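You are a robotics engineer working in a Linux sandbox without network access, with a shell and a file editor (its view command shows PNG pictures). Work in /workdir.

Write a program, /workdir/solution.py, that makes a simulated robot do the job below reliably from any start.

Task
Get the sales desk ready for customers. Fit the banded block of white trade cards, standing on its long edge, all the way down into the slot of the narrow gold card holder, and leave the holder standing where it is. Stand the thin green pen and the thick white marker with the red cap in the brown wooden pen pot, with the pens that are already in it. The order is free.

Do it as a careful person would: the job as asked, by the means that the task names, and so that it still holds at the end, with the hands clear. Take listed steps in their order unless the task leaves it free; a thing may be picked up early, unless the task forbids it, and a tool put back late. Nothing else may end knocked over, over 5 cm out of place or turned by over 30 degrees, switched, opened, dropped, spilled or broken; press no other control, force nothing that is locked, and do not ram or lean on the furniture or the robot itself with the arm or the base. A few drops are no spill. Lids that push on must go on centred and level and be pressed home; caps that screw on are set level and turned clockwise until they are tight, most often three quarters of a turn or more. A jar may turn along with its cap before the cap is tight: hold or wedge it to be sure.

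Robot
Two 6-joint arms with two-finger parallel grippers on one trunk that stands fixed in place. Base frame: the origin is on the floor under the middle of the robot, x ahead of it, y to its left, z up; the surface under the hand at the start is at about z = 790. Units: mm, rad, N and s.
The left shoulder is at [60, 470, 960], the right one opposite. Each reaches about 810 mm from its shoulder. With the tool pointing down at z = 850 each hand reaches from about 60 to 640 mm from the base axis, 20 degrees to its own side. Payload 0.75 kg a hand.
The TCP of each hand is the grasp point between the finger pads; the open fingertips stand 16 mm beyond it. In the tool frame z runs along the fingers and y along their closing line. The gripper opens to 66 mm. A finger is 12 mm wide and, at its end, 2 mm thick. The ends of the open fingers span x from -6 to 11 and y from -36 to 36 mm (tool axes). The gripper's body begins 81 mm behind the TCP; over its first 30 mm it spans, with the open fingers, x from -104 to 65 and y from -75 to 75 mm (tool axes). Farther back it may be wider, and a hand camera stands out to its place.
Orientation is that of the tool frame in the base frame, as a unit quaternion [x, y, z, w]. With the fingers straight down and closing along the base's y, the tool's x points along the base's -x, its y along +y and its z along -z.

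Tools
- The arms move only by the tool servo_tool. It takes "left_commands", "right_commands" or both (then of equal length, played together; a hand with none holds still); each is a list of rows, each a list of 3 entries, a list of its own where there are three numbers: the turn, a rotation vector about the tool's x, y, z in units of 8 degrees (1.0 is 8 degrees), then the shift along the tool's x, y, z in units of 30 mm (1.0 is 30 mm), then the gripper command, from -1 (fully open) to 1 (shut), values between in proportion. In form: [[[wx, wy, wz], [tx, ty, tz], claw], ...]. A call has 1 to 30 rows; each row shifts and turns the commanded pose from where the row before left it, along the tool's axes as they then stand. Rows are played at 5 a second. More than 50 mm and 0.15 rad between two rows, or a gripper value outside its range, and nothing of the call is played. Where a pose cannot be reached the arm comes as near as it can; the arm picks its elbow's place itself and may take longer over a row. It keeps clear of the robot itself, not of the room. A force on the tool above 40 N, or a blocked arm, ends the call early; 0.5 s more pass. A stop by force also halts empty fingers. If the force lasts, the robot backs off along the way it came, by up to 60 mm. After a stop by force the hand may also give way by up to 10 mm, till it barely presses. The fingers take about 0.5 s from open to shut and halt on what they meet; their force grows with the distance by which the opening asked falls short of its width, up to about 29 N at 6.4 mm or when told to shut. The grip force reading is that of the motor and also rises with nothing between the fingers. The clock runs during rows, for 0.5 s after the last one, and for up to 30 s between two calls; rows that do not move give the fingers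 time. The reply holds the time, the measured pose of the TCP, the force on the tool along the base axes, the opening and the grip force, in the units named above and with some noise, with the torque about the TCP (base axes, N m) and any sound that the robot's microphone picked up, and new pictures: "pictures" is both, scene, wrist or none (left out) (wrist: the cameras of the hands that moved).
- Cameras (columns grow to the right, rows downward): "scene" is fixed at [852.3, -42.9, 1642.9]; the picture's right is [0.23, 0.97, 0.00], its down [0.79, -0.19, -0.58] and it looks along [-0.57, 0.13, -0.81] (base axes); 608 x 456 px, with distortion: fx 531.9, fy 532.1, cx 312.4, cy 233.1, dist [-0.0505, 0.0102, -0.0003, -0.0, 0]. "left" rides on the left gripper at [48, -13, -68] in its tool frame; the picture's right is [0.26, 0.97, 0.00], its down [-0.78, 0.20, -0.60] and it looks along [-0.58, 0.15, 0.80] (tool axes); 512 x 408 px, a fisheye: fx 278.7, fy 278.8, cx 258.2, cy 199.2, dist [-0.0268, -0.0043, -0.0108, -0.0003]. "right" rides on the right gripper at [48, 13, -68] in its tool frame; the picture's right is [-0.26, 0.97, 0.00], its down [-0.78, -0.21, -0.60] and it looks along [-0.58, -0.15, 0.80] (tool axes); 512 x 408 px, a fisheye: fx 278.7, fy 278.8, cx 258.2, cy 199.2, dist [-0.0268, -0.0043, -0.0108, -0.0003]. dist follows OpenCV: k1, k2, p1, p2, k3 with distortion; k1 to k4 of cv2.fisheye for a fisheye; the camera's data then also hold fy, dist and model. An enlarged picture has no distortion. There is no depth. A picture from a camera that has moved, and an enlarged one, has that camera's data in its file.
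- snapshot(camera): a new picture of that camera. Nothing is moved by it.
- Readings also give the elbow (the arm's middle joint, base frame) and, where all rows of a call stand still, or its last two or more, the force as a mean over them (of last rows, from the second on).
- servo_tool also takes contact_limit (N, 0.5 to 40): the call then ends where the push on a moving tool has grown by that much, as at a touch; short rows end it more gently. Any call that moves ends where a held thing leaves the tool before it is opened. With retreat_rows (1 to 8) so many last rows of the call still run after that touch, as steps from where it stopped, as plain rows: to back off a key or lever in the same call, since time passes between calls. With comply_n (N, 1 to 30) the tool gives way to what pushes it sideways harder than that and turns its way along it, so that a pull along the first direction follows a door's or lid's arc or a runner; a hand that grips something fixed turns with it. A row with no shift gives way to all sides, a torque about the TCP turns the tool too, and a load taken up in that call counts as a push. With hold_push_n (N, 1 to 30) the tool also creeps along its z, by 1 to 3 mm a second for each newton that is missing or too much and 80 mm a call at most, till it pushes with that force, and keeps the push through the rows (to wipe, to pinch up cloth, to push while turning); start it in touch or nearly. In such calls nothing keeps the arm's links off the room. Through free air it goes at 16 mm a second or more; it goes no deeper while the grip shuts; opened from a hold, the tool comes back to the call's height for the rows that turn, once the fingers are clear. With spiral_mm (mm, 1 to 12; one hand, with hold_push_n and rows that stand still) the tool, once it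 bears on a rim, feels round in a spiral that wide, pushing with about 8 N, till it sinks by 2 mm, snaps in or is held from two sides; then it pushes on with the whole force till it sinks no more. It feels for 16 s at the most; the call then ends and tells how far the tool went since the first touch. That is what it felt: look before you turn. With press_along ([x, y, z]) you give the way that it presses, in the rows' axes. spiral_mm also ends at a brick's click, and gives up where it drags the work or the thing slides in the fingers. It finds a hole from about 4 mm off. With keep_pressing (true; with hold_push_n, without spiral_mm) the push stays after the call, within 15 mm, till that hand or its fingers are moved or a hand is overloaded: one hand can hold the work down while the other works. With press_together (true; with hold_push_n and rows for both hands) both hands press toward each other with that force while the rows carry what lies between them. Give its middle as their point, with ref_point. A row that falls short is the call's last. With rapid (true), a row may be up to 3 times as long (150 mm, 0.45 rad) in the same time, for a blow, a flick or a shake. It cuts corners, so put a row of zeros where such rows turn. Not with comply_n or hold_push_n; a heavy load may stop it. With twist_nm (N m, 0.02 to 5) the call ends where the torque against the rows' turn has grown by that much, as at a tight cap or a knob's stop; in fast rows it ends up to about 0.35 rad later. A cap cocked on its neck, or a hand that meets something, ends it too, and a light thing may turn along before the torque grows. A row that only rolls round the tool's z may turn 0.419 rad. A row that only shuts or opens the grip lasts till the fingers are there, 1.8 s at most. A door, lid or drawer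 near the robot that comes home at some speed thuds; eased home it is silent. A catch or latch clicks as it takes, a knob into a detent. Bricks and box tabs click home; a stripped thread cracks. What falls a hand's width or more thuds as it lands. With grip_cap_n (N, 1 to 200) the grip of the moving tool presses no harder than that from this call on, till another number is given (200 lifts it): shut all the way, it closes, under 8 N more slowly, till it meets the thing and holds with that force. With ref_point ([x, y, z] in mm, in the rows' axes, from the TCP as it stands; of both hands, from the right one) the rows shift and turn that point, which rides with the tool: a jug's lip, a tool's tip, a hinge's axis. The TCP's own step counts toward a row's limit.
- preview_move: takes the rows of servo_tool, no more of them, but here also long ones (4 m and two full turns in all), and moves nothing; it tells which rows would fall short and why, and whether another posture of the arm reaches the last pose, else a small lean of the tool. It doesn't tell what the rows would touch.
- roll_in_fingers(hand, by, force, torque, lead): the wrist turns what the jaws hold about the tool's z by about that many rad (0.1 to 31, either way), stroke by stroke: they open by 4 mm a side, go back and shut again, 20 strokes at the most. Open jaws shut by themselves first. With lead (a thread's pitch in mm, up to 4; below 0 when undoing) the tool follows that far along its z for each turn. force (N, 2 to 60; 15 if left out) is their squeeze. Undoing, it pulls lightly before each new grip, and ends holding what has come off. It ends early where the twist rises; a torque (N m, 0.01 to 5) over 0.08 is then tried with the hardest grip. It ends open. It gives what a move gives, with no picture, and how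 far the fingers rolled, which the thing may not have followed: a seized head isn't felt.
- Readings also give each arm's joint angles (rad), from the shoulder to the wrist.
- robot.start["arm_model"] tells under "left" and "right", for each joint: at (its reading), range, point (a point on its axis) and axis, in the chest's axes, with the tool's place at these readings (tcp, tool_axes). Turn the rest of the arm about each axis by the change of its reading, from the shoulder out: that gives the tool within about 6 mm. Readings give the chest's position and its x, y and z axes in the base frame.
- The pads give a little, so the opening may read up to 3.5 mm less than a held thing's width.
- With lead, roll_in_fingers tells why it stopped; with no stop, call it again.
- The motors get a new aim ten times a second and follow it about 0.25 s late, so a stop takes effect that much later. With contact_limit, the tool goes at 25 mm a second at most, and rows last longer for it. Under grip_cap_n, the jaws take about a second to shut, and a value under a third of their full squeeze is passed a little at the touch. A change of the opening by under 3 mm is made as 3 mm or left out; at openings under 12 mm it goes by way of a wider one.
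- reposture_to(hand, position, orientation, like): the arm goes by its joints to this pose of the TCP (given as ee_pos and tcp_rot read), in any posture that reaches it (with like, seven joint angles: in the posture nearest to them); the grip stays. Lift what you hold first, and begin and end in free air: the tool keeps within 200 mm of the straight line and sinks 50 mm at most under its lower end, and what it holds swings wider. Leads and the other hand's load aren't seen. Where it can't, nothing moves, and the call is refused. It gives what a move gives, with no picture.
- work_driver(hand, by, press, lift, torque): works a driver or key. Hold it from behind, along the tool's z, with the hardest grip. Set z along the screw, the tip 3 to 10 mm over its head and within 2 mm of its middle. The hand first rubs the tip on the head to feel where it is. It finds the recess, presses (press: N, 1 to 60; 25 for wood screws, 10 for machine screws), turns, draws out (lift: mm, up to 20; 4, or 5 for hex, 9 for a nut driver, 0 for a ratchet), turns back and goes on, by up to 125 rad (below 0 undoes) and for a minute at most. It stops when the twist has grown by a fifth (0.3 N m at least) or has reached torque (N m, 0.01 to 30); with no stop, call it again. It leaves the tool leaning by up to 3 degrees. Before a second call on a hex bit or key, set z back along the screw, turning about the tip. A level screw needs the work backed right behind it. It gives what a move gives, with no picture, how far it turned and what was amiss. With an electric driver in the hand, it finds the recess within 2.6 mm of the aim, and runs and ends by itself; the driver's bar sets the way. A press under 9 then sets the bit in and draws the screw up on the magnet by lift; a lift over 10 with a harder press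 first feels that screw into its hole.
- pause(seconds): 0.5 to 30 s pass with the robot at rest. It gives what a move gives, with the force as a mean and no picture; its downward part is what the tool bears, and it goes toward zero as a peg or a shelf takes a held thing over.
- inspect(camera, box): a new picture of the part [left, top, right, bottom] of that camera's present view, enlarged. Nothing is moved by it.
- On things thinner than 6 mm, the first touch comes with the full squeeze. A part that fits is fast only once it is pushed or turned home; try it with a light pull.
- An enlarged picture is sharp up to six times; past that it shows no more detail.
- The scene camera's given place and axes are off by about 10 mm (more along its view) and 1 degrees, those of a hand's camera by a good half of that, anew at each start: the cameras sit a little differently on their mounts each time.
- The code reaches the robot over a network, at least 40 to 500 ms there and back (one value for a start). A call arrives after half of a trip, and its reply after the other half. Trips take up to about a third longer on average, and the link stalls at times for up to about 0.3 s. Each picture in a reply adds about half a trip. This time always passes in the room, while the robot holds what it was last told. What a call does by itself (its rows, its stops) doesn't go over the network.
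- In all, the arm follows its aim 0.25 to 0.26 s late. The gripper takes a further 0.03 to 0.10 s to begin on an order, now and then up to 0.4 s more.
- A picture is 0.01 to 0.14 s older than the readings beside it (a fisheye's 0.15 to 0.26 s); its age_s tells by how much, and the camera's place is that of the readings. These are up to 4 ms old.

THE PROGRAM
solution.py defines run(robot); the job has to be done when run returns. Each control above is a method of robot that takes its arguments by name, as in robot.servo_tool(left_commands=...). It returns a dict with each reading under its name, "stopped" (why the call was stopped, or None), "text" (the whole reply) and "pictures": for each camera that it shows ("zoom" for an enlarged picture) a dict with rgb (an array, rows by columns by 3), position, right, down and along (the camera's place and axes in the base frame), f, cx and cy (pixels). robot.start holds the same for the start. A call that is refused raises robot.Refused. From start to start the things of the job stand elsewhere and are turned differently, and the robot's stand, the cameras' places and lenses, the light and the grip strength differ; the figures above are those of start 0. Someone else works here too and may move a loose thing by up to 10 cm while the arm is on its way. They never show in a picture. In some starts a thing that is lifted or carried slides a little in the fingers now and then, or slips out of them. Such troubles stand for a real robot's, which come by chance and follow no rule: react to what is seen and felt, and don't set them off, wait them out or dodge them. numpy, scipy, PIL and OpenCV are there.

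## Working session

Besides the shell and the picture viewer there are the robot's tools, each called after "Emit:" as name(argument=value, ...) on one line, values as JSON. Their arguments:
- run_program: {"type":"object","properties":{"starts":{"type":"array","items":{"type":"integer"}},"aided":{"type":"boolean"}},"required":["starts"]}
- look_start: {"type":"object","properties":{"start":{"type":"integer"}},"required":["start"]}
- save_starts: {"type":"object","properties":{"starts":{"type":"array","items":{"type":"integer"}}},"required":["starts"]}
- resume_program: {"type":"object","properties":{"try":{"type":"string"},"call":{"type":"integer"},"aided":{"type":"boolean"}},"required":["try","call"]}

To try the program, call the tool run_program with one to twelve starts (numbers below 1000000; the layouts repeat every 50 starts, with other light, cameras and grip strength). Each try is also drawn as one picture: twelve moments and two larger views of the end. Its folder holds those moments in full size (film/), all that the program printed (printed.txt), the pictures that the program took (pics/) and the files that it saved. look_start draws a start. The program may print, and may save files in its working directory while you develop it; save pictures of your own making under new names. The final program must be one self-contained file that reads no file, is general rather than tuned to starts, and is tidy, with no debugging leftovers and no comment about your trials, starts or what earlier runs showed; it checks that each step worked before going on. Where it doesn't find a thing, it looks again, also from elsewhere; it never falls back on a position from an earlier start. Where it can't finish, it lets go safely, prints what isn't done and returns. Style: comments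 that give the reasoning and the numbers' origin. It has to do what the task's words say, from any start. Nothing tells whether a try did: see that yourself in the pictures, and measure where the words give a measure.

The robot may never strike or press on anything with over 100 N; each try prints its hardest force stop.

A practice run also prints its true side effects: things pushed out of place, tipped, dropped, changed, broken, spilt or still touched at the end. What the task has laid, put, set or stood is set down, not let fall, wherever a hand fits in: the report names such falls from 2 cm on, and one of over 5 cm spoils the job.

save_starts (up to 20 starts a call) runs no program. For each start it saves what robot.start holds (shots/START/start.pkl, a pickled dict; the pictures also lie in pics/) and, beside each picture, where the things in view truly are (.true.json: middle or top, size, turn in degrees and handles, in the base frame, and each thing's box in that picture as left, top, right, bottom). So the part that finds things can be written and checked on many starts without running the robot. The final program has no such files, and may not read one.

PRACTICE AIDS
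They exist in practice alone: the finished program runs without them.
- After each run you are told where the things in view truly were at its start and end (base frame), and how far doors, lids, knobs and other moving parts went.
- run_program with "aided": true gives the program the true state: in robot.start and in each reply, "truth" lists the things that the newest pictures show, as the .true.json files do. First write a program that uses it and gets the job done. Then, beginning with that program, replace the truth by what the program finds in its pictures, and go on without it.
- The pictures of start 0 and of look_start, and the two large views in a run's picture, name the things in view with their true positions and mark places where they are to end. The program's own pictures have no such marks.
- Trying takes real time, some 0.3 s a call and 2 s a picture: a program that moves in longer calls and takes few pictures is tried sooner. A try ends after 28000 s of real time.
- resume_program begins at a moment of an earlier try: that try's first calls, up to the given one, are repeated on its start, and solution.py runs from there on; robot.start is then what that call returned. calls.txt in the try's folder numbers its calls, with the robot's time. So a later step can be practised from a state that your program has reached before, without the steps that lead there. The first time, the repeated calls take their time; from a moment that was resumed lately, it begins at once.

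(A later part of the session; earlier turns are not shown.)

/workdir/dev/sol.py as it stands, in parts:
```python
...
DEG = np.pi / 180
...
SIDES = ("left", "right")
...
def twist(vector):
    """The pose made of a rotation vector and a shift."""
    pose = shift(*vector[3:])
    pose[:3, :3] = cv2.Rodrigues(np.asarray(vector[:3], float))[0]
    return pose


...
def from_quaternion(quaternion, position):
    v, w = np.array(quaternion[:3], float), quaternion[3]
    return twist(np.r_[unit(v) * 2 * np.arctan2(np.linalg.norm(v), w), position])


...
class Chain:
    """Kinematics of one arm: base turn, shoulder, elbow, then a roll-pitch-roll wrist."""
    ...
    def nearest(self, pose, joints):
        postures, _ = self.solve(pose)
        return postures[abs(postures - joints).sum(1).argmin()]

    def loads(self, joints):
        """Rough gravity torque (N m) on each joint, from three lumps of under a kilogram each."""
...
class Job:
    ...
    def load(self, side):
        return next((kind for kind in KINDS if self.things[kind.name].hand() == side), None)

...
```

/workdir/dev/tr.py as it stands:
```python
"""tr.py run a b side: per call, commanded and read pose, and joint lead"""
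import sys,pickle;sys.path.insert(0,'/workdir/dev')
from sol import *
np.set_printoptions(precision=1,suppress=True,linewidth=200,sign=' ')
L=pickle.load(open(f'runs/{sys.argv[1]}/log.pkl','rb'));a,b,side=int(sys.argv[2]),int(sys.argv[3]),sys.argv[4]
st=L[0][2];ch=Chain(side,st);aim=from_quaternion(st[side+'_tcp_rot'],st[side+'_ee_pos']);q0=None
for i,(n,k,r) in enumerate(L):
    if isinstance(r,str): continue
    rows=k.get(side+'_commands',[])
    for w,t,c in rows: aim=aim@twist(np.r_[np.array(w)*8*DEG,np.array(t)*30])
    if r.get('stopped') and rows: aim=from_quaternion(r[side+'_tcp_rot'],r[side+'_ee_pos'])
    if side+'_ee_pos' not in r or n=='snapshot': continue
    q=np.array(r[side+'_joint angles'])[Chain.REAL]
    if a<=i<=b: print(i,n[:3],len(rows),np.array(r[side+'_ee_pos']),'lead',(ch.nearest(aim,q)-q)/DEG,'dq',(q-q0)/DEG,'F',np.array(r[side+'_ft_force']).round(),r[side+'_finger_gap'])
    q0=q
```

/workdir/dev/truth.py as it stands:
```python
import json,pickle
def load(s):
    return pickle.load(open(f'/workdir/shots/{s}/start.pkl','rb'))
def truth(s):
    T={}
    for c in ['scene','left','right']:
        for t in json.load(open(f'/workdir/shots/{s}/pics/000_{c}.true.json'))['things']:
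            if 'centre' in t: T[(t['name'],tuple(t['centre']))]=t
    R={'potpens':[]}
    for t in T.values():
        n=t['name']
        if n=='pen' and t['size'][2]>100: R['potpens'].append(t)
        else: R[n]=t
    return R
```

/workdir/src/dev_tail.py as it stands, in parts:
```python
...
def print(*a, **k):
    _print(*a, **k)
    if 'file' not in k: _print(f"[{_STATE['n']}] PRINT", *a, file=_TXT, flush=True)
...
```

```bash
cd /workdir; export OMP_NUM_THREADS=1; cat > dev/tr2.py <<'E'
import sys,pickle;sys.path.insert(0,'/workdir/dev')
from sol import *
np.set_printoptions(precision=1,suppress=True,linewidth=200,sign=' ')
L=pickle.load(open(f'runs/{sys.argv[1]}/log.pkl','rb'));a,b,side=int(sys.argv[2]),int(sys.argv[3]),sys.argv[4]
st=L[0][2];ch=Chain(side,st);aim=from_quaternion(st[side+'_tcp_rot'],st[side+'_ee_pos']);q0=None
print(ch.upper,ch.fore,ch.hand,ch.bend/DEG,ch.low/DEG,ch.high/DEG)
for i,(n,k,r) in enumerate(L):
    if isinstance(r,str): continue
    rows=k.get(side+'_commands',[])
    for w,t,c in rows: aim=aim@twist(np.r_[np.array(w)*8*DEG,np.array(t)*30])
    if r.get('stopped') and rows: aim=from_quaternion(r[side+'_tcp_rot'],r[side+'_ee_pos'])
    if side+'_ee_pos' not in r or n=='snapshot': continue
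    q=np.array(r[side+'_joint angles'])[Chain.REAL]
    w=aim[:3,3]-aim[:3,2]*ch.hand-ch.shoulder
    if a<=i<=b: print(i,n[:3],len(rows),'q',q/DEG,'spare %.1f'%(ch.upper+ch.fore-np.linalg.norm(w)),'aim-read',aim[:3,3]-r[side+'_ee_pos'],'F',np.array(r[side+'_ft_force']).round(), r['text'][:150] if 'short' in r['text'] or 'reach' in r['text'] else '')
E
python3 dev/tr2.py 008_start11 74 135 right; python3 dev/tr2.py 008_start11 150 190 right | tail -25
```

```text
305.8880350716582 299.97029852970445 199.7128688893132 11.221086572784234 [-175. -104.    2. -175. -105. -175.] [ 175.   70.  178.  175.  126.  175.]
74 ser 2 q [ 29.9  39.6  77.3  34.7  59.3 -91.3] spare 99.1 aim-read [ 0.7 -0.1  6. ] F [-0. -0.  0.] 
75 ser 9 q [ 29.9  35.9  74.8  33.   64.3 -87.7] spare 91.1 aim-read [  1.8   0.5  21. ] F [ 1. -0. -9.] 
76 ser 13 q [ 26.7  63.4  17.5  26.5  76.8 -78.9] spare 3.1 aim-read [ 0.6 -1.6  0.5] F [-16.  -7.  -0.] 
77 ser 1 q [ 26.6  63.7  17.5  26.7  76.7 -79.1] spare 3.3 aim-read [-1.1  1.  17.1] F [-7. -3. -4.] 
83 ser 6 q [ 27.4  62.4  16.1  22.2  76.  -74.2] spare 2.6 aim-read [-1.1  1.5 24.5] F [-2. -2. -7.] 
84 ser 3 q [ 27.5  62.8  18.4  22.   75.2 -74. ] spare 2.5 aim-read [-1.4  0.8  7.6] F [ 9.  5.  0.] 
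85 ser 5 q [ 27.5  64.1  13.4  21.2  77.9 -73.3] spare 2.5 aim-read [-1.3  0.3 25.3] F [ 6.  2. -6.] 
86 ser 3 q [ 27.5  63.5  17.2  22.   75.3 -73.8] spare 2.7 aim-read [-1.2  1.2 -3.3] F [-7. -4.  3.] 
87 pau 0 q [ 27.5  63.7  17.1  22.   75.2 -73.8] spare 2.7 aim-read [-1.4  0.9 -1.2] F [-14.  -8.   0.] 
88 ser 5 q [ 27.5  65.8  11.6  21.1  80.  -71.2] spare 2.4 aim-read [  0.1   1.2  34.4] F [ 4.  2. -8.] 
89 ser 5 q [ 28.   57.8  28.   22.1  67.2 -77.9] spare 9.2 aim-read [-2.5  1.5 27.2] F [33. 17. -1.] 
90 ser 1 q [ 28.   57.4  29.1  22.2  66.8 -78.3] spare 8.8 aim-read [ 0.2 -0.1 14.2] F [-16.  -8.  -6.] 
96 ser 4 q [ 27.2  61.4  22.   28.9  69.7 -81.1] spare 3.7 aim-read [ 0.1 -0.8 -1.3] F [-24. -10.  -2.] 
97 ser 1 q [ 27.2  63.4  20.   28.6  70.4 -80.4] spare 3.9 aim-read [-1.2  0.3 24.5] F [24. 12. -2.] 
103 ser 4 q [ 26.2  55.2  32.6  30.8  65.2 -85.4] spare 12.8 aim-read [-1.7 -2.3 23. ] F [33. 16. -0.] 
104 ser 1 q [ 26.2  55.1  33.3  30.6  65.3 -85.4] spare 12.4 aim-read [-1.1  1.1 13.5] F [-16.  -8.  -6.] 
110 ser 3 q [ 27.8  57.1  28.3  29.1  68.5 -82. ] spare 8.5 aim-read [-1.9  1.3 -1.7] F [-28. -15.  -3.] 
111 ser 1 q [ 27.8  57.6  28.6  29.2  68.1 -82.1] spare 8.9 aim-read [-1.2  0.2 19.8] F [ 26.  14.   1.] 
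117 pau 0 q [ 27.8  57.5  29.   29.3  68.  -82.1] spare 8.9 aim-read [-0.7  0.2 20. ] F [18. 10. -1.] 
118 ser 3 q [ 26.1  54.4  35.4  30.9  64.4 -86.4] spare 16.1 aim-read [-0.6 -0.6 27.6] F [35. 17. -0.] 
119 ser 1 q [ 26.1  54.   36.4  30.9  64.  -86.9] spare 15.5 aim-read [-0.4  1.3 15.1] F [-11.  -6.  -6.] 
125 ser 2 q [ 26.4  54.   36.4  30.7  64.2 -86.9] spare 15.4 aim-read [-1.9  1.3  0.5] F [-26. -12.  -4.] 
126 ser 3 q [ 26.2  54.4  37.8  31.4  62.9 -87.9] spare 17.9 aim-read [-1.5 -1.6 -2.2] F [ 5.  4.  5.] 
127 ser 3 q [ 26.3  54.1  37.4  31.3  63.3 -88. ] spare 16.4 aim-read [-1.3  1.6 32.3] F [ 2.  0. -9.] 
128 ser 1 q [ 26.3  54.1  37.2  31.   63.5 -87.8] spare 17.0 aim-read [-1.   0.4 13.2] F [ 21.  10.   1.] 
132 ser 5 q [ 26.3  55.1  38.6  31.5  61.7 -89.1] spare 21.1 aim-read [-2.7 -0.7 -6.2] F [ 4.  2.  5.] 
133 ser 5 q [ 26.2  55.4  42.2  33.1  58.2 -91.7] spare 24.5 aim-read [-0.7 -1.8 -3.8] F [ 5.  3.  4.] 
134 ser 5 q [ 26.1  56.   43.5  34.4  55.7 -93.8] spare 26.8 aim-read [ -4.6  -1.6 -13.2] F [ 10.   5.   9.] 
135 pau 0 q [ 26.1  56.   43.6  34.6  55.6 -93.8] spare 26.8 aim-read [ -4.4  -1.8 -12.9] F [  8.   3.  10.] 
158 ser 1 q [ 26.1  54.1  37.8  31.7  63.2 -88.4] spare 16.8 aim-read [-0.4  1.1 14. ] F [ 6.  4. -2.] 
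162 ser 5 q [ 26.1  54.8  40.1  32.4  60.8 -90. ] spare 21.6 aim-read [-2.3  0.5 -6.1] F [ 5.  1.  5.] 
163 ser 5 q [ 26.2  55.4  43.5  34.   57.3 -92.8] spare 25.0 aim-read [-1.4  0.3 -1.9] F [ 8.  4.  4.] 
164 ser 2 q [ 26.2  55.1  43.   33.7  57.6 -92.7] spare 23.2 aim-read [  2.8   1.3  32. ] F [ 0.  2. -9.] 
165 ser 6 q [ 26.1  55.9  44.   34.6  55.  -93.9] spare 27.0 aim-read [ -5.3  -1.7 -14.5] F [ 17.   8.   9.] 
166 pau 0 q [ 26.1  55.8  44.1  34.7  54.9 -93.9] spare 27.0 aim-read [ -5.   -1.8 -14. ] F [ 14.   5.   9.] 
167 ser 12 q [ 26.1  54.   36.4  31.4  63.3 -87.8] spare 15.6 aim-read [-0.   0.7 29.3] F [ 0. -0. -8.] 
168 ser 1 q [ 26.1  54.   36.9  31.5  62.9 -88.1] spare 16.2 aim-read [-0.8  1.1 12.7] F [ 22.  10.   2.] 
174 ser 2 q [ 26.1  57.4  29.8  30.5  67.3 -85.9] spare 8.2 aim-read [ 0.1  0.7 -1.9] F [-28. -13.  -2.] 
175 ser 2 q [ 26.1  58.1  28.3  30.9  67.7 -85.9] spare 7.9 aim-read [-0.3  0.2 -1.2] F [-29. -14.  -3.] 
176 ser 3 q [ 26.1  57.6  31.5  31.5  65.6 -87.2] spare 10.7 aim-read [-0.1  0.5 28.8] F [34. 16. -1.] 
177 ser 2 q [ 26.   56.9  30.8  30.6  65.9 -86.3] spare 9.6 aim-read [-0.1  0.9 26.2] F [ 4.  2. -6.] 
178 ser 3 q [ 26.1  57.6  31.7  31.3  65.6 -86.6] spare 10.5 aim-read [-1.6  0.5 -3.5] F [-22. -10.  -1.] 
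179 pau 0 q [ 26.1  58.   31.5  31.4  65.8 -86.7] spare 10.5 aim-read [-1.1  0.4 -1.5] F [-27. -12.  -2.] 
180 ser 5 q [ 26.1  58.1  28.1  30.7  68.5 -85. ] spare 6.3 aim-read [-0.4  0.7 -0.9] F [-29. -14.  -3.] 
181 ser 16 q [46.4 41.  66.4 -2.2 37.6  5.6] spare 70.9 aim-read [-1.2  1.7 24.2] F [19. 19. -4.] 
182 ser 4 q [46.4 41.6 67.6 -2.4 35.8  5.8] spare 73.1 aim-read [-1.2 -0.5 -7. ] F [ 0.  0.  5.] 
183 ser 2 q [46.4 41.9 67.  -2.4 35.8  6.4] spare 70.2 aim-read [ 0.   2.3 -1.6] F [-16. -17.  -1.] 
184 ser 2 q [46.4 42.  67.9 -2.1 35.4  5.6] spare 73.2 aim-read [-1.3 -0.  -4.3] F [-1.  0.  3.] 
185 ser 3 q [46.4 43.  68.1 -2.6 34.   6.2] spare 74.3 aim-read [-2.4  0.2 -6.1] F [ 4.  2.  5.] 
186 ser 4 q [46.4 44.  68.7 -2.9 32.3  6.2] spare 75.9 aim-read [-2.5  0.2 -7.8] F [ 1.  1.  6.] 
187 ser 1 q [46.5 44.  68.7 -3.  32.3  6.3] spare 74.6 aim-read [  0.4   2.9  10. ] F [-3. -4. -3.] 
188 ser 2 q [46.5 44.  68.7 -2.8 32.1  6.4] spare 74.6 aim-read [ 0.7  1.8  9.6] F [ 5.  5. -0.] 
189 ser 9 q [46.8 36.  75.8 -3.2 33.   6.8] spare 95.1 aim-read [-1.5  1.  19.4] F [15. 16. -4.] 
190 ser 5 q [46.8 33.8 73.4 -2.6 37.4  6.6] spare 86.0 aim-read [  0.7   1.9  25.2] F [ 0.  2. -8.] 
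```

```bash
cd /workdir; export OMP_NUM_THREADS=1; python3 dev/tr.py 008_start21 266 277 left; grep -v "hidden" runs/008_start21/dev.txt | cut -c1-190 | sed -n 151,260p | grep -v "pot/left"
```

```text
266 ser 7 [499.7 -50.3 840.4] lead [ 0.3 -0.   0.8  0.2 -0.8  0.1] dq [10.  10.4 -5.2  1.  -6.5 39.3] F [-3.  5.  5.] 66.0
267 ser 1 [498.5 -49.9 838. ] lead [ 0.2 -1.4  1.2 -0.1 -0.7 -0.1] dq [ 0.   0.1  0.1  0.1  0.1  0.1] F [ 12. -11.  -1.] 66.0
268 ser 0 [498.4 -49.8 837.6] lead [ 0.2 -1.4  1.1 -0.1 -0.7 -0.1] dq [ 0.   0.   0.1  0.   0.   0. ] F [ 12. -11.  -1.] 66.0
270 ser 2 [498.3 -49.6 837.5] lead [ 0.2 -1.4  0.9 -0.1 -0.7  0. ] dq [ 0.   0.   0.1  0.   0.  -0.1] F [ 6. -5. -2.] 41.0
271 ser 3 [493.7 -49.1 834.8] lead [ 0.2 -2.6  0.8  0.7 -0.6 -0.6] dq [ 0.2 -0.8  2.4  2.1 -1.6 -1.8] F [ 21. -19.  -8.] 41.0
272 ser 3 [495.4 -49.  838.7] lead [ 0.  -2.6 -0.   0.5 -0.4 -0.5] dq [-0.2 -0.1 -0.4  0.5  0.4 -0.5] F [ 1. -1. -8.] 41.0
273 ser 2 [496.1 -51.5 842.1] lead [ 0.3 -2.6 -0.1 -0.2 -0.4  0.4] dq [ 0.1 -0.1  0.   0.9 -0.6 -0.9] F [ 4. -3. -7.] 41.0
274 ser 6 [495.  -50.1 820.6] lead [ 0.1  0.2  0.7  0.4 -0.6 -0.3] dq [ 0.   1.8  0.4  1.4 -1.3 -1.8] F [-3.  4.  4.] 41.0
275 ser 2 [498.6 -53.6 829.3] lead [ 0.1 -1.2  1.   0.9 -0.8 -0.9] dq [ 0.   0.1 -1.5 -0.4  0.4  0.5] F [ 0. -1. -1.] 41.0
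276 ser 3 [497.8 -53.  827.1] lead [ 0.1 -2.5  1.7  0.6 -0.8 -0.8] dq [ 0.  -0.1  0.6  0.6 -0.4 -0.4] F [ 16. -16.  -6.] 41.0
277 pau 0 [497.7 -52.8 827.2] lead [ 0.1 -2.5  1.6  0.5 -0.8 -0.8] dq [ 0.   0.   0.1  0.1  0.   0. ] F [ 14. -14.  -6.] 41.0
[286 785s] POTPENS 18-30 102-120 174-222 291-300 best place 10.5
[286 785s] PLAN marker 23.4 l 2.8 p[493. -55. 803.] tilt45 hd-75 q[ 39.  35. 123.] | HOME l 20.6 p[686. 291. 939.] tilt45 hd-20 q[ 4. 58. -6.]
[291 798s] #95 marker/left True q 0.89/0.89 mv 1,-1 sg 1.8 sh 0.96 n 107 res 2 f600 at [ 510. -118.  799.] yaw -75 err [ 3.4  1.6 -0.5]
[292 800s] grip left 41 -> 41.0
[295 804s] lowered left [-0.8 -0.8  1.4] 0.2deg F [-16.2, 14.8, 8.0] misses 3.5 1.2 7.1 3.6 0.8 2.4 7.2 5.5 3.2 1.6 0.4 1.8
[298 808s] grip left 0 -> 15.7
[303 821s] #96 pot/scene True q 0.83/1.00 mv 1,0 sg 1.9 sh 0.82 n 124 res 4 f72 at [664. 299. 848.] yaw 0 err [ 1.3 -1.2  0.6]
[304 821s] #97 pot/right True q 0.83/0.90 mv 4,0 sg 5.0 sh 0.66 n 79 res 0 f72 at [664. 299. 848.] yaw 0 err [ 1.3 -1.3  0.6]
[305 821s] #98 marker/left True q 1.02/0.55 mv 4,-10 sg 4.3 sh 0.65 n 51 res 0 f678 at [ 697.  291. 1030.] yaw -29 err [ 4.1 -0.8  0.4]
[306 821s] #99 marker/scene True q 0.92/0.82 mv 2,0 sg 2.5 sh 0.88 n 95 res 1 f678 at [ 696.  292. 1031.] yaw -30 err [ 3.4 -0.3  1. ]
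[307 821s] #100 marker/right True q 0.86/0.84 mv 1,0 sg 1.6 sh 0.82 n 84 res 1 f678 at [ 696.  290. 1032.] yaw -33 err [ 2.7 -2.1  1.2]
[307 821s] POTPENS 18-30 102-120 174-222 291-300 best place 10.5
[307 821s] ONWARD True l inf p[693. 288. 933.] tilt38 hd160 q[ -4. 149. 174.]
[307] PRINT Setback: there is no place for the marker.
[308 827s] POTPENS 18-30 102-120 174-222 291-300 best place 10.5
[308 827s] ONWARD True l inf p[693. 288. 933.] tilt38 hd160 q[ -4. 149. 174.]
[308] PRINT Setback: there is no place for the marker.
[309 830s] POTPENS 18-30 102-120 174-222 291-300 best place 10.5
[318 845s] grip left 41 -> 41.9
[320 850s] LET GO marker False
[320 850s] POTPENS 18-30 102-120 174-222 291-300 best place 5.2
[320 850s] POTPENS 18-30 102-120 174-222 291-300 best place 5.2
[320 850s] PLAN pen 26.0 l 4.4 p[459. 298. 808.] tilt45 hd-132 q[  36.   88. -135.] | HOME l 21.6 p[679. 290. 937.] tilt43 hd-30 q[ 13.  64. 161.]
[323 860s] #101 pen/left True q 0.83/1.00 mv 1,0 sg 1.6 sh 0.80 n 85 res 0 f90 at [420. 254. 795.] yaw -132 err [ 3.2 -1.3 -0. ]
[324 863s] grip left 34 -> 33.8
[327 868s] lowered left [-0.4 -0.7  0.4] 0.2deg F [-15.4, 2.9, 5.5] misses 1.2 1.4 3.0 4.9 3.3 3.1 1.5 2.0 16.8 6.3 2.3 1.4 1.1 0.9
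[329 871s] grip left 0 -> 11.1
[334 888s] #102 pot/scene True q 0.82/1.00 mv 2,0 sg 1.6 sh 0.85 n 129 res 17 f72 at [664. 298. 848.] yaw 0 err [ 3.2 -2.8  0.5]
[335 888s] #103 pot/right True q 0.84/0.90 mv 3,0 sg 1.0 sh 0.69 n 80 res 2 f72 at [664. 298. 848.] yaw -0 err [ 3.1 -2.8  0.5]
[336 888s] #104 pen/left True q 1.29/0.46 mv 3,1 sg 4.3 sh 0.79 n 54 res 1 f708 at [ 688.  282. 1038.] yaw 161 err [ 2. -3. -1.]
[337 888s] #105 pen/scene True q 0.88/0.90 mv 2,0 sg 2.3 sh 0.96 n 89 res 0 f708 at [ 688.  283. 1039.] yaw 156 err [ 2.1 -2.2  0.1]
[338 888s] #106 pen/right True q 0.81/0.86 mv 2,0 sg 1.6 sh 0.83 n 69 res 2 f708 at [ 688.  281. 1040.] yaw 158 err [ 1.7 -2.5  1. ]
[343 899s] lowered left [-0.8  0.7  0.1] 0.2deg F [29.9, -5.7, 6.6] misses 1.5 0.9 1.0 2.3 1.4 1.1
[345 900s] #107 pen/left True q 1.34/0.53 mv 2,0 sg 4.3 sh 0.91 n 59 res 0 f714 at [688. 284. 998.] yaw 160 err [ 2.1 -2.9  0.4]
[346 900s] #108 pen/scene True q 0.84/0.92 mv 1,0 sg 2.0 sh 0.95 n 89 res 0 f714 at [688. 284. 999.] yaw 157 err [ 1.9 -2.6  0.7]
[347 900s] #109 pen/right True q 0.79/0.88 mv 2,-2 sg 1.2 sh 0.80 n 67 res 3 f714 at [688. 284. 999.] yaw 154 err [ 2.1 -2.6  0.8]
[360 922s] lowered left [-0.   0.4 -1.6] 0.2deg F [15.3, -2.9, 1.7] misses 0.6 2.4 2.1 3.5 3.9 3.8 2.9 2.2 2.2 1.3 1.5 2.4 1.7
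[362 925s] grip left 17 -> 16.9
[364 930s] LET GO pen [ 24.2 -13.4  86.5]
[369 942s] #110 pot/scene True q 0.81/0.99 mv 1,0 sg 1.4 sh 0.76 n 116 res 7 f72 at [664. 298. 847.] yaw -0 err [ 2.7 -2.7  0.5]
[371 942s] #112 pot/right True q 0.86/0.89 mv 3,0 sg 0.9 sh 0.67 n 83 res 2 f72 at [664. 298. 848.] yaw -0 err [ 2.6 -2.7  0.5]
[372 942s] #113 pen/scene glimpse q 1.00/0.33 mv 29,8 
[373 942s] #114 pen/left glimpse q 0.66/0.32 mv 26,-18 
[374 942s] #115 pen/right glimpse q 0.67/0.33 mv 15,-16 
[374 942s] IS_HOME pen True [ 24.2 -13.4  86.5]
[377 950s] #116 holder/scene True q 0.97/0.53 mv 2,0 sg 1.3 sh 0.86 n 220 res 3 f66 at [521. 159. 817.] yaw -3 err [2.6 0.2 0.4]
[378 950s] #117 holder/left True q 0.99/0.88 mv 1,0 sg 2.1 sh 0.91 n 251 res 14 f66 at [521. 159. 817.] yaw -3 err [2.9 0.  0.3]
[379 950s] #118 holder/right True q 0.90/0.67 mv 1,0 sg 0.9 sh 0.94 n 249 res 1 f66 at [521. 159. 817.] yaw -3 err [ 2.9 -0.   0.4]
[380 950s] #119 cards/scene True q 0.94/0.62 mv 8,-3 sg 5.2 sh 0.84 n 122 res 1 f744 at [519. 161. 823.] yaw 176 err [ 1.3 -4.   3.1]
[381 950s] #120 cards/left None q 1.74/0.27 mv 18,10 sg 3.2 sh 0.28 n 20
[382 950s] #121 cards/right True q 1.18/0.51 mv 3,2 sg 3.2 sh 1.00 n 97 res 1 f744 at [520. 164. 820.] yaw 176 err [ 2.3 -1.   0.4]
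[382 950s] IS_HOME cards True [-0.9  5.2 30.2]
[382 950s] IS_HOME marker False [ 36.3 -10.5   8.8]
[382 950s] POTPENS 36-45 81-93 141-330 best place 99.0
[390 972s] POTPENS 36-45 81-93 141-219 285-312 best place 99.0
[390] PRINT Setback: there is no room in the pot.
[391 975s] POTPENS 36-45 81-93 141-219 285-312 best place 99.0
[398 997s] POTPENS 36-45 81-93 141-219 285-312 best place 99.0
[398] PRINT Setback: there is no room in the pot.
[399 1000s] POTPENS 36-45 81-93 141-219 285-312 best place 99.0
[405 1016s] POTPENS 45-48 81-93 141-219 285-312 best place 14.5
[405] PRINT Setback: no hand can bring the marker to the pot.
[406 1019s] POTPENS 45-48 81-93 141-219 285-312 best place 14.5
[412 1035s] POTPENS 81-93 141-219 285-312 best place 1.5
[412] PRINT Setback: no hand can bring the marker to the pot.
[413 1039s] POTPENS 81-93 141-219 285-312 best place 1.5
[413 1039s] POTPENS 81-93 141-219 285-312 best place 1.5
[413] PRINT Setback: no hand can bring the marker to the pot.
[414 1042s] POTPENS 81-93 141-219 285-312 best place 1.5
[414 1042s] POTPENS 81-93 141-219 285-312 best place 1.5
[414] PRINT Setback: no hand can bring the marker to the pot.
[420 1053s] #130 holder/scene True q 0.99/0.53 mv 2,0 sg 1.2 sh 0.85 n 222 res 4 f66 at [521. 159. 817.] yaw -3 err [2.5 0.  0.4]
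[421 1053s] #131 holder/left True q 0.98/0.88 mv 1,-1 sg 2.1 sh 0.92 n 255 res 12 f66 at [521. 159. 817.] yaw -3 err [ 2.7 -0.1  0.4]
[422 1053s] #132 holder/right True q 0.92/0.67 mv 5,-2 sg 3.8 sh 0.92 n 243 res 1 f66 at [521. 159. 817.] yaw -3 err [ 2.7 -0.1  0.4]
[423 1053s] #133 cards/scene True q 0.99/0.62 mv 9,-2 sg 5.1 sh 0.87 n 123 res 1 f816 at [519. 161. 823.] yaw 176 err [ 1.1 -4.   3.1]
[424 1053s] #134 cards/left None q 1.83/0.27 mv 21,7 sg 3.2 sh 0.25 n 19
[425 1053s] #135 cards/right True q 1.23/0.51 mv 4,4 sg 3.2 sh 0.98 n 96 res 1 f816 at [520. 165. 820.] yaw 176 err [ 2.3 -0.3 -0.3]
[425 1053s] IS_HOME cards True [-0.8  6.  29.5]
[425 1053s] IS_HOME marker False [ 36.7 -10.6   8.8]
[427] PRINT The cards: in the holder.
[427] PRINT The marker: NOT in the pot.
[427] PRINT The pen: in the pot.
[427 1063s] END real 2850 cpu 346
```

```bash
cd /workdir; export OMP_NUM_THREADS=1; grep -h "lowered\|Setback" runs/008_start{0,1,3}/dev.txt | cut -c1-170; python3 dev/tr.py 008_start0 232 239 left;python3 dev/tr.py 008_start0 299 306 left
```

```text
[68 175s] lowered left [-0.4  0.3  0.5] 0.2deg F [-4.7, 10.8, -4.2] misses 3.7 2.2 1.2 2.3 0.7
[80 198s] lowered left [ 0.1 -0.4  0.2] 0.3deg F [1.4, -2.9, 5.4] misses 1.7 1.0 0.5
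[87 209s] lowered left [-1.   1.2 -0.4] 0.6deg F [-3.0, 3.6, 5.4] misses 0.8 1.1 1.6
[120 288s] lowered right [-0.3  1.  -0.2] 0.3deg F [-0.2, 0.0, 11.3] misses 1.6 2.0 1.1 1.9 1.1
[134 313s] lowered right [0.  1.  0.8] 0.3deg F [1.8, 2.7, 5.1] misses 2.7 5.2 0.9 2.3 1.8 1.6 1.3
[159 376s] lowered left [ 0.9 -0.6  0.7] 0.6deg F [7.1, -18.2, -8.2] misses 0.7 2.0 3.1 2.0 2.5 0.8 3.6 1.3
[175 408s] lowered left [-0.3  0.8 -1.6] 0.1deg F [3.2, -0.9, 7.5] misses 0.3 2.3 1.9 1.0 0.7 1.8
[185 426s] lowered left [ 0.6 -0.2  0.1] 0.1deg F [3.1, -1.6, 6.6] misses 1.0 2.1 0.9 0.9 0.9 0.6
[206] PRINT Setback: there is no room in the pot.
[221 521s] lowered left [0.5 1.3 0.6] 0.2deg F [3.1, -3.4, 8.5] misses 4.0 3.0 1.5 3.7 0.7 1.5
[238] PRINT Setback: the left hand is held up on its way down.
[253 584s] lowered left [ 0.3  0.  -0.8] 0.3deg F [3.1, -4.4, 5.1] misses 0.6 1.2 3.5 3.3 2.7 4.7 0.5 2.7 2.3 5.5 0.7 4.3 2.0 1.3 2.0 2.9 2.8 0.6 0.8
[264 608s] lowered left [-0.7  0.5  0.5] 0.2deg F [2.0, -3.9, 3.9] misses 1.8 1.3 0.8 1.5 1.0
[277 630s] lowered left [-0.7 -0.   1. ] 0.5deg F [-8.8, 11.7, 4.6] misses 1.0 0.5 4.9 4.1 4.0 1.3 1.2
[290 658s] lowered left [1.5 0.3 1.1] 0.4deg F [-1.9, 2.9, 4.1] misses 3.6 3.6 3.1 4.0 0.7 1.7 1.9
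[305 684s] lowered left [-0.2  0.3  0.2] 0.2deg F [-0.6, 0.9, 5.3] misses 1.9 1.0 1.8 1.4 1.2 5.1 8.4 3.5 0.4
[318 711s] lowered left [ 0.   1.7 -1.2] 0.3deg F [-3.9, 3.0, 4.5] misses 0.8 1.4 1.4 1.2 2.3 5.2 2.0
[332 735s] lowered left [-1.   0.7 -1.4] 0.3deg F [-2.1, 2.2, 5.9] misses 0.9 1.6 0.6 2.9 4.3 3.3 2.0 1.8
[364] PRINT Setback: there is no room in the pot.
[371] PRINT Setback: there is no room in the pot.
[379] PRINT Setback: there is no room in the pot.
[386] PRINT Setback: there is no room in the pot.
[402 917s] lowered left [ 0.6  0.8 -0.3] 0.1deg F [-2.4, 1.9, 6.4] misses 1.5 3.2 2.4 1.8 1.1
[416 949s] lowered left [ 1.  -1.  -0.4] 0.3deg F [1.6, -0.4, 6.9] misses 1.2 2.5 1.7 0.4 1.2 1.5
[430 991s] lowered left [ 0.3 -0.8  1.7] 0.2deg F [-2.3, 4.3, 7.5] misses 1.2 1.7 2.6 1.5 1.6 1.9
[450] PRINT Setback: the left hand is held up on its way down.
[457 1054s] lowered left [ 0.7  0.6 -0.2] 0.3deg F [-2.6, 4.7, 5.4] misses 2.2 2.1 2.3 2.7 2.9 9.5 1.7 3.0 3.9 5.2 3.4 2.9 1.0 0.9
[86 228s] lowered right [ 0.3 -0.6 -1. ] 0.2deg F [-1.4, -1.1, 4.7] misses 2.0 2.4 1.3 1.2
[98 251s] lowered right [-0.   0.   0.4] 0.3deg F [4.0, 2.1, 6.0] misses 0.9 1.3 1.7 1.7 0.6
[114 284s] lowered left [ 0.1  0.1 -0.4] 0.2deg F [0.9, -0.7, 6.2] misses 1.3 1.7 3.3 1.0 3.1 1.4 0.4
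[126 301s] lowered left [0.8 0.3 0.1] 0.3deg F [1.9, -2.2, 6.2] misses 2.2 1.0 0.9
[133 309s] lowered left [-0.7 -0.   0.2] 0.3deg F [2.6, -2.8, 7.0] misses 1.9 1.6 0.8
[167 386s] lowered right [ 2.  -0.4  0.6] 0.4deg F [4.7, 2.2, 5.3] misses 1.3 0.6 0.8 0.5 2.1
[181 410s] lowered right [-1.  -0.3 -0.8] 0.3deg F [-8.6, -6.4, 5.8] misses 0.7 1.1 1.5 1.4 0.6 1.4
[204 462s] lowered left [0.1 0.1 0.9] 0.5deg F [-7.4, 14.5, 7.3] misses 1.9 1.0 2.7 0.9 1.1 0.9
[221 490s] lowered left [ 0.8 -0.7 -0.6] 0.2deg F [2.7, 0.0, 6.8] misses 1.9 4.3 1.2 2.4 1.4 1.9 1.3
[235 509s] lowered left [ 0.5 -0.8  0.3] 0.3deg F [3.8, -1.8, 5.5] misses 2.2 2.4 3.0 2.5 1.7 0.9 1.6 0.6 1.0 1.0
[256] PRINT Setback: there is no room in the pot.
[271 589s] lowered left [-0.1  0.5 -0. ] 0.3deg F [8.6, -4.2, 10.1] misses 2.1 2.5 1.1 0.9 0.5
[286 618s] lowered left [ 0.1  0.5 -0.4] 0.1deg F [5.5, -3.6, 6.7] misses 0.8 2.3 2.2 1.0 0.4 0.7 0.6
[301 651s] lowered left [ 0.5 -0.4  2.1] 0.3deg F [3.7, 1.6, 12.5] misses 2.0 0.6 2.2 0.8 2.8 2.2
[320 681s] lowered left [-0.3 -0.1 -0.1] 0.3deg F [26.0, -20.6, 2.1] misses 2.6 2.0 4.8 5.6 2.1 1.2 0.8 0.8 0.6
[334 701s] lowered left [ 0.4 -0.1  1.7] 0.2deg F [3.6, -3.6, 4.9] misses 4.6 2.4 0.4 2.9 0.8 0.8 0.7 4.5 1.9 1.0 1.7
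[67 143s] lowered right [-0.4 -0.6 -0.5] 0.4deg F [-9.8, -9.2, 4.8] misses 1.2 0.9 0.9
[79 161s] lowered right [ 0.2  0.1 -1.7] 0.3deg F [0.9, 2.1, 5.0] misses 3.0 1.1 1.8
[88 173s] lowered right [0.6 0.6 1.8] 0.3deg F [-7.4, -6.1, 5.6] misses 1.4 2.1 1.9 2.2 2.0
[106] PRINT Setback: there is no room in the pot.
[113] PRINT Setback: there is no room in the pot.
[120] PRINT Setback: there is no room in the pot.
[127] PRINT Setback: there is no room in the pot.
[142 312s] lowered right [ 0.8 -0.2 -0.3] 0.3deg F [6.2, 1.8, 6.9] misses 3.9 3.1 2.0 0.9
[157 337s] lowered right [-0.6  1.   1.3] 0.2deg F [1.1, 1.5, 7.4] misses 1.2 2.3 2.4 1.3 0.5 1.3 1.8
[180 388s] lowered left [ 1.1 -0.1  0.3] 0.6deg F [-1.7, 3.0, 5.1] misses 4.1 2.6 2.3 2.5 1.4 1.2
[199 416s] lowered left [-0.4  0.   2. ] 0.3deg F [22.2, -10.3, 6.1] misses 2.3 1.2 3.2 4.8 3.2 2.9 3.5 1.8 2.0
[212 433s] lowered left [-0.4 -1.2 -0.2] 0.3deg F [3.7, -2.0, 6.4] misses 3.3 0.3 1.9 0.8 1.0 2.4 1.1 1.4 1.3
[233 470s] lowered left [ 0.7 -0.3  1. ] 0.1deg F [-0.2, -3.9, 12.4] misses 2.8 2.7 0.7 1.0 1.3
[248 494s] lowered left [0.9 1.  0.1] 0.5deg F [3.8, 1.6, 6.2] misses 1.1 1.9 1.6 1.3 1.4
[262 511s] lowered left [ 0.  -0.9  0.2] 0.2deg F [3.8, -0.4, 5.2] misses 1.8 2.6 1.6 1.3 0.4 0.7 0.7 0.8 0.9 0.9
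232 ser 2 [453.7  -9.8 850.8] lead [-0.   0.8 -0.7  0.2 -0.1 -0.1] dq [ 0.3  0.7 -0.9 -0.1  0.2  0.2] F [-17.  26.  -1.] 8.8
233 ser 2 [454.  -11.7 855.8] lead [-0.4 -2.   0.2  0.2 -0.7 -0.1] dq [ 0.  -0.1 -0.9  0.2  0.7 -0.3] F [ 14. -22.  -4.] 8.8
234 ser 4 [453.7 -10.7 836.6] lead [-0.2  0.5  0.6 -0.  -1.   0.1] dq [ 0.   1.2  1.5 -0.3 -2.2  0.5] F [-0. -0.  4.] 8.8
235 ser 2 [453.4 -11.7 840.5] lead [-0.2 -2.2  0.5  0.3 -1.  -0.1] dq [ 0.  -0.3 -0.2  0.2  0.2 -0.1] F [ 10. -13.  -5.] 8.8
236 ser 4 [453.6 -10.8 822.4] lead [-0.3  0.3  1.  -0.1 -1.3  0.2] dq [ 0.   1.3  1.  -0.3 -2.   0.3] F [ 3. -7.  4.] 8.8
237 ser 2 [452.9 -10.1 822.9] lead [-0.3 -2.3  0.6  0.3 -1.1  0.1] dq [ 0.  -0.4  0.7 -0.1 -0.4  0.2] F [ 1. -3. -9.] 8.8
238 ser 2 [455.8 -12.6 830. ] lead [-0.3 -0.8  0.5  0.2 -1.   0.1] dq [-0.1 -0.1 -1.1  0.4  0.5 -0.3] F [-11.  14.  -4.] 8.8
239 pau 0 [456.1 -12.9 830.7] lead [-0.1 -0.8  0.7  0.2 -1.   0.1] dq [-0.1  0.  -0.2  0.   0.   0. ] F [-8. 12. -3.] 8.8
300 ser 2 [449.9  -9.7 852.9] lead [-0.3  0.6  0.1  0.4 -0.7 -0.2] dq [-0.3  0.5 -1.   0.3  1.4 -0.3] F [-13.  17.   1.] 8.8
301 ser 4 [449.3  -9.  837.8] lead [-0.   0.9  0.5 -0.  -0.9  0.3] dq [-0.1  0.7  1.7 -0.1 -2.3  0.3] F [ 2. -5.  5.] 8.8
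302 ser 4 [448.6  -7.1 818.6] lead [ 0.2  0.6  0.5  0.1 -1.5  0.1] dq [ 0.   1.5  0.7 -0.3 -1.2  0.5] F [-4.  6.  4.] 8.8
303 ser 2 [450.8 -14.2 829.2] lead [ 0.1 -2.   0.6  0.1 -1.3  0.2] dq [ 0.1 -0.5 -0.9  0.4 -0.6 -0.5] F [ 13. -18.  -5.] 8.8
304 ser 3 [449.6  -8.  820.5] lead [-0.1  0.7  0.5  0.3 -0.6 -0. ] dq [ 0.   0.3  1.1 -0.7  0.   0.7] F [-1.  1.  3.] 8.8
305 ser 4 [449.1  -9.3 807.8] lead [-0.2  1.   0.3  0.4 -0.9  0.1] dq [-0.1  0.9  0.7  0.4 -1.9 -0.2] F [-1.  1.  5.] 8.8
306 ser 1 [448.9  -9.7 808.3] lead [-0.  -0.5  0.   0.  -0.8  0.2] dq [ 0.   0.  -0.1  0.1  0.1 -0.1] F [-7.  9. -2.] 8.8
```

```bash
cd /workdir; export OMP_NUM_THREADS=1; cat > dev/t21.py <<'E'
import sys,pickle;sys.path.insert(0,'/workdir/dev')
from sol import *
np.set_printoptions(precision=2,suppress=True,linewidth=200,sign=' ')
D=[]
for run in (0,1,3,11,21):
  L=pickle.load(open(f'runs/008_start{run}/log.pkl','rb'))
  for side in SIDES:
    st=L[0][2];ch=Chain(side,st);aim=from_quaternion(st[side+'_tcp_rot'],st[side+'_ee_pos']);q0=None;prev=None
    for i,(n,k,r) in enumerate(L):
        if isinstance(r,str): continue
        rows=k.get(side+'_commands',[])
        if side+'_ee_pos' not in r or n=='snapshot' or n=='inspect': continue
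        q=np.array(r[side+'_joint angles'])[Chain.REAL]
        cm=[ch.nearest(aim,q)]
        for w,t,c in rows:
            aim=aim@twist(np.r_[np.array(w)*8*DEG,np.array(t)*30]); cm.append(ch.nearest(aim,q))
        if r.get('stopped') and rows: aim=from_quaternion(r[side+'_tcp_rot'],r[side+'_ee_pos'])
        if rows and q0 is not None: D.append(dict(run=run,side=side,i=i,cm=np.array(cm)/DEG,q0=q0/DEG,q=q/DEG,load=ch.loads(q),t=r['t'],t0=t0,F=r[side+'_ft_force']))
        q0=q;t0=r['t']
pickle.dump(D,open('dev/D8.pkl','wb'))
# pairs of consecutive short calls in which the joint moved in both
for j in range(6):
    X=[];Y=[]
    for a,b in zip(D,D[1:]):
        if (a['run'],a['side'])!=(b['run'],b['side']) or b['i']!=a['i']+1 or len(b['cm'])>9 or len(a['cm'])>9 or min(len(a['cm']),len(b['cm']))<3 or b['q'][2]<30: continue
        da,db=a['q']-a['q0'],b['q']-b['q0']
        if min(abs(da[j]),abs(db[j]))<0.25: continue
        la,lb=a['cm'][-1]-a['q'],b['cm'][-1]-b['q']
        X.append([np.sign(db[j])-np.sign(da[j]),(lb[1]-la[1]) if j!=1 else 0, db[j]-da[j]]);Y.append(lb[j]-la[j])
    X=np.array(X);Y=np.array(Y);c=np.linalg.lstsq(X,Y,rcond=None)[0];res=Y-X@c
    print(j,len(Y),'rev',(X[:,0]!=0).sum(),c,'res same %.2f rev %.2f'%(res[X[:,0]==0].std(),res[X[:,0]!=0].std()))
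E
python3 dev/t21.py
```

```text
0 4 rev 3 [-1.26 -1.3   2.93] res same 0.00 rev 0.09
1 208 rev 71 [ 1.3   0.   -0.06] res same 0.34 rev 0.30
2 252 rev 92 [ 0.26 -0.02 -0.02] res same 0.42 rev 0.48
3 134 rev 56 [ 0.05 -0.01  0.  ] res same 0.38 rev 0.26
4 257 rev 65 [ 0.07 -0.   -0.01] res same 0.34 rev 0.28
5 163 rev 53 [ 0.01  0.03  0.01] res same 0.39 rev 0.28
```

```bash
cd /workdir; export OMP_NUM_THREADS=1; cat > dev/t22.py <<'E'
import sys,pickle;sys.path.insert(0,'/workdir/dev')
from sol import *
np.set_printoptions(precision=2,suppress=True,linewidth=200,sign=' ')
D=pickle.load(open('dev/D8.pkl','rb'))
import collections
# a slide: first row takes up slack (cm[1]-cm[0]); the intended move is cm[-1]-cm[1] (+ lead flips)
R=collections.defaultdict(list)
for a,b in zip(D,D[1:]):
    if (a['run'],a['side'])!=(b['run'],b['side']) or b['i']!=a['i']+1 or len(b['cm'])>8 or len(a['cm'])>8 or min(len(a['cm']),len(b['cm']))<3 or b['q'][2]<30: continue
    if abs(a['cm'][-1]-a['cm'][0]).max()<0.01 or abs(b['cm'][-1]-b['cm'][0]).max()<0.01: continue
    want=b['cm'][-1]-b['cm'][1]; jump=b['cm'][1]-b['cm'][0]; got=b['q']-b['q0']
    R[(b['run'],b['side'])].append((want,jump,got,len(b['cm'])-1,b['load']))
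for k,v in R.items():
    want,jump,got,n,load=(np.array(x) for x in zip(*v))
    e=(got-want)*np.sign(want)
    out=[]
    for j in (1,2,4):
        thr={1:1.9,2:0.45,4:0.3}[j]
        rev=(jump[:,j]*np.sign(want[:,j])>thr)&(abs(want[:,j])>0.06); same=(abs(jump[:,j])<thr)&(abs(want[:,j])>0.06)
        out.append(f'j{j} rev n{rev.sum()} {e[rev,j].mean():+.2f}±{e[rev,j].std():.2f} same n{same.sum()} {e[same,j].mean():+.2f}±{e[same,j].std():.2f}')
    print(k,' | '.join(out))
E
python3 dev/t22.py 2>&1 | grep -v Warn
```

```text
  out.append(f'j{j} rev n{rev.sum()} {e[rev,j].mean():+.2f}±{e[rev,j].std():.2f} same n{same.sum()} {e[same,j].mean():+.2f}±{e[same,j].std():.2f}')
  ret = ret.dtype.type(ret / rcount)
  ret = _var(a, axis=axis, dtype=dtype, out=out, ddof=ddof,
  arrmean = um.true_divide(arrmean, div, out=arrmean,
  ret = ret.dtype.type(ret / rcount)
(0, 'left') j1 rev n40 +0.06±0.24 same n43 -0.04±0.35 | j2 rev n27 +0.38±0.51 same n49 +0.10±0.29 | j4 rev n20 +0.05±0.31 same n57 +0.01±0.28
(0, 'right') j1 rev n3 +0.16±0.09 same n4 +0.04±0.13 | j2 rev n0 +nan±nan same n7 +0.01±0.28 | j4 rev n0 +nan±nan same n7 -0.12±0.29
(1, 'left') j1 rev n8 +0.12±0.17 same n38 -0.25±0.49 | j2 rev n18 +0.07±0.32 same n30 +0.02±0.34 | j4 rev n14 -0.04±0.27 same n37 +0.08±0.20
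(1, 'right') j1 rev n6 +0.03±0.14 same n6 +0.05±0.22 | j2 rev n1 +0.01±0.00 same n9 -0.05±0.49 | j4 rev n2 +0.16±0.33 same n9 -0.08±0.41
(3, 'left') j1 rev n9 +0.06±0.14 same n20 +0.05±0.08 | j2 rev n12 +0.14±0.23 same n19 -0.01±0.21 | j4 rev n6 +0.05±0.28 same n26 +0.07±0.22
(3, 'right') j1 rev n1 +0.29±0.00 same n11 -0.14±0.37 | j2 rev n3 +0.17±0.12 same n8 -0.04±0.40 | j4 rev n1 +0.28±0.00 same n10 -0.13±0.21
(11, 'left') j1 rev n11 -0.10±0.19 same n36 -0.05±0.28 | j2 rev n7 +0.23±0.22 same n41 -0.01±0.25 | j4 rev n7 +0.32±0.20 same n41 -0.01±0.26
(11, 'right') j1 rev n9 +0.19±0.27 same n18 -0.35±0.66 | j2 rev n12 +0.42±0.59 same n14 +0.12±0.47 | j4 rev n7 +0.13±0.22 same n18 +0.14±0.33
(21, 'left') j1 rev n9 -0.04±0.19 same n28 -0.25±0.57 | j2 rev n13 +0.12±0.52 same n26 -0.13±0.40 | j4 rev n10 +0.20±0.37 same n30 +0.00±0.29
(21, 'right') j1 rev n6 +0.12±0.18 same n7 +0.07±0.16 | j2 rev n5 -0.07±0.18 same n10 +0.16±0.24 | j4 rev n2 +0.08±0.14 same n11 +0.05±0.23
```

```bash
cd /workdir; grep -h "END real" runs/008_start*/dev.txt runs/006*/dev.txt; cat dev/fake.py; cat dev/t11.py; free -m; nproc; python3 -c "
import cv2; print(cv2.__version__, cv2.getNumThreads())"; env | grep -i thread
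```

```text
[481 1100s] END real 2927 cpu 143
[364 745s] END real 2261 cpu 180
[510 1062s] END real 3000 cpu 176
[427 1063s] END real 2850 cpu 346
[223 951s] END real 3013 cpu 874
[292 551s] END real 1827 cpu 94
[373 677s] END real 1422 cpu 45
[367 518s] END real 1266 cpu 48
"""Smoke test: a kinematic robot which always shows the start pictures."""
import sys,os;sys.path.insert(0,'/workdir');sys.path.insert(0,'/workdir/dev');os.makedirs('/tmp/fk',exist_ok=True);os.chdir('/tmp/fk')
import solution as S, numpy as np, cv2
from truth import *
class R:
    class Refused(Exception):pass
    def __init__(s,n):
        s.start=load(n);s.st={k:v for k,v in s.start.items() if k!='pictures'};s.ch={a:S.Chain(a,s.start) for a in S.SIDES};s.n=0
        s.aim={a:S.from_quaternion(s.st[a+'_tcp_rot'],s.st[a+'_ee_pos']) for a in S.SIDES}
    def rep(s,**k): return dict(s.st,stopped=None,**k)
    def pause(s,seconds): return s.rep()
    def snapshot(s,camera): return s.rep(pictures={camera:s.start['pictures'][camera]})
    def inspect(s,camera,box):
        p=dict(s.start['pictures'][camera]);k=4;l,t,r,b=box
        p['rgb']=cv2.resize(p['rgb'][t:b,l:r],None,fx=k,fy=k,interpolation=cv2.INTER_CUBIC);p['f']*=k;p['fy']*=k;p['cx']=(p['cx']-l+.5)*k-.5;p['cy']=(p['cy']-t+.5)*k-.5
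        return dict(pictures={'zoom':p})
    def servo_tool(s,**k):
        for a in S.SIDES:
            for w,t,c in k.get(a+'_commands',[]):
                assert np.linalg.norm(w)*8*S.DEG<.15 and np.linalg.norm(t)*30<50,(w,t)
                s.aim[a]=s.aim[a]@S.twist(np.r_[np.array(w)*8*S.DEG,np.array(t)*30])
                q=s.ch[a].nearest(s.aim[a],np.array(s.st[a+'_joint angles'])[S.Chain.REAL]);s.st[a+'_joint angles']=list(np.insert(q,2,0))
                s.st[a+'_ee_pos']=list(s.aim[a][:3,3]);s.st[a+'_tcp_rot']=S.to_quaternion(s.aim[a]);s.st[a+'_finger_gap']=33*(1-c)
        return s.rep()
S.run(R(int(sys.argv[1])))
import sys,time;sys.path.insert(0,'/workdir/dev')
from sol import *
from truth import *
np.set_printoptions(precision=0,suppress=True,linewidth=200)
st=load(0);chains={s:Chain(s,st) for s in SIDES}
NAMES={'holder':'card holder','pot':'pen pot','cards':'banded trade cards','pen':'pen','marker':'marker pen'}
def layout(s):
    T=truth(s);P={}
    if 'pen pot' not in T and T['potpens']: T['pen pot']=dict(centre=np.round(np.mean([t['centre'] for t in T['potpens']],0)/50)*50+[13,0,0],yaw=0)
    for n,m in NAMES.items():
        if m not in T: return None
        P[n]=shift(z=DESK+{'cards':27,'pen':5,'marker':8.7}.get(n,0))@planar(*T[m]['centre'][:2],T[m]['yaw']*DEG*(n!='pot'))
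    return P
def obstacles(P,skip):
    O=[block_obstacle(P['holder'],c) for c in HOLDER_PARTS[:5]]+[Obstacle(P['pot']@shift(z=57.5),np.array([3,0,57.5]),0,42.5)]
    for a in (23,113,203,293):
        for d in(-3,3):
            M=P['pot']@turn('z',(a+d)*DEG);O.append(rod_obstacle(apply(M,[12,0,11]),apply(M,[39,0,150]),5.5))
    for n in('cards','pen','marker'):
        if n not in skip: O.append(block_obstacle(P[n],SHAPES[n].corners))
    M=P['pot']@shift(117,-450);O+=[block_obstacle(M,c) for c,_ in MONITOR.parts]
    O.append(block_obstacle(P['pot'],box((40,400),(60,500),(0,400))))
    return O
def desc(m):
    R=m.tool[:3,:3];return f"{m.side[0]} {m.cost:.1f} tilt{np.degrees(np.arccos(-R[2,2])):.0f} hd{np.degrees(np.arctan2(R[1,2],R[0,2])):.0f} xz{R[2,0]:.1f} q{np.degrees(m.posture[3:])}"
for s in range(int(sys.argv[1]),int(sys.argv[2])):
    P=layout(s)
    if P is None: print(s,'incomplete');continue
    def spots():
        S=grid(np.arange(P['pot'][0,3]-293+90,600,30),np.arange(-300,200,30));return S,np.zeros(len(S))
    done=[];extra=[]
    if len(sys.argv)>4: P['cards']=P['cards']@shift(z=-27)@KINDS[0].rests[int(sys.argv[4])]
    for kind in KINDS[:1 if len(sys.argv)>4 else 3]:
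        t0=time.time();done.append(kind.name)
        pl=Planner(kind,chains,obstacles(P,done)+extra,P[kind.home],spots())
        try:
            c,a,G,_,b,_=pl.pick(P[kind.name]);X=b.tool@inverse(G);rel=inverse(P[kind.home])@X
            direct=b.height!=PICK_HEIGHT
            o=f"{c:.1f} | {desc(a)} | {'HOME' if direct else 'relay'} {desc(b)}"
            for _ in range(3):
                if b.height!=PICK_HEIGHT: break
                c,a,G,_,b,_=pl.pick(X);o+=f" at {X[:2,3]} || {desc(a)} | {desc(b)}";X=b.tool@inverse(G);rel=inverse(P[kind.home])@X
            o+=f" az{np.degrees(np.arctan2(rel[1,3],rel[0,3])):.0f} r{np.hypot(*rel[:2,3]):.0f} z{rel[2,3]:.0f}"
            if kind.name=='marker': extra=[block_obstacle(X,SHAPES['marker'].corners)]
        except Setback as e: o=str(e)
        print(s,kind.name,o if len(sys.argv)>3 else o[:5]+('R' if 'relay' in o else ' '),f'{time.time()-t0:.0f}s',end='\n' if len(sys.argv)>3 or kind.name=='pen' else '   ',flush=True)
               total        used        free      shared  buff/cache   available
Mem:            3984         344        3324          13         539        3640
Swap:              0           0           0
2
4.12.0 2
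```

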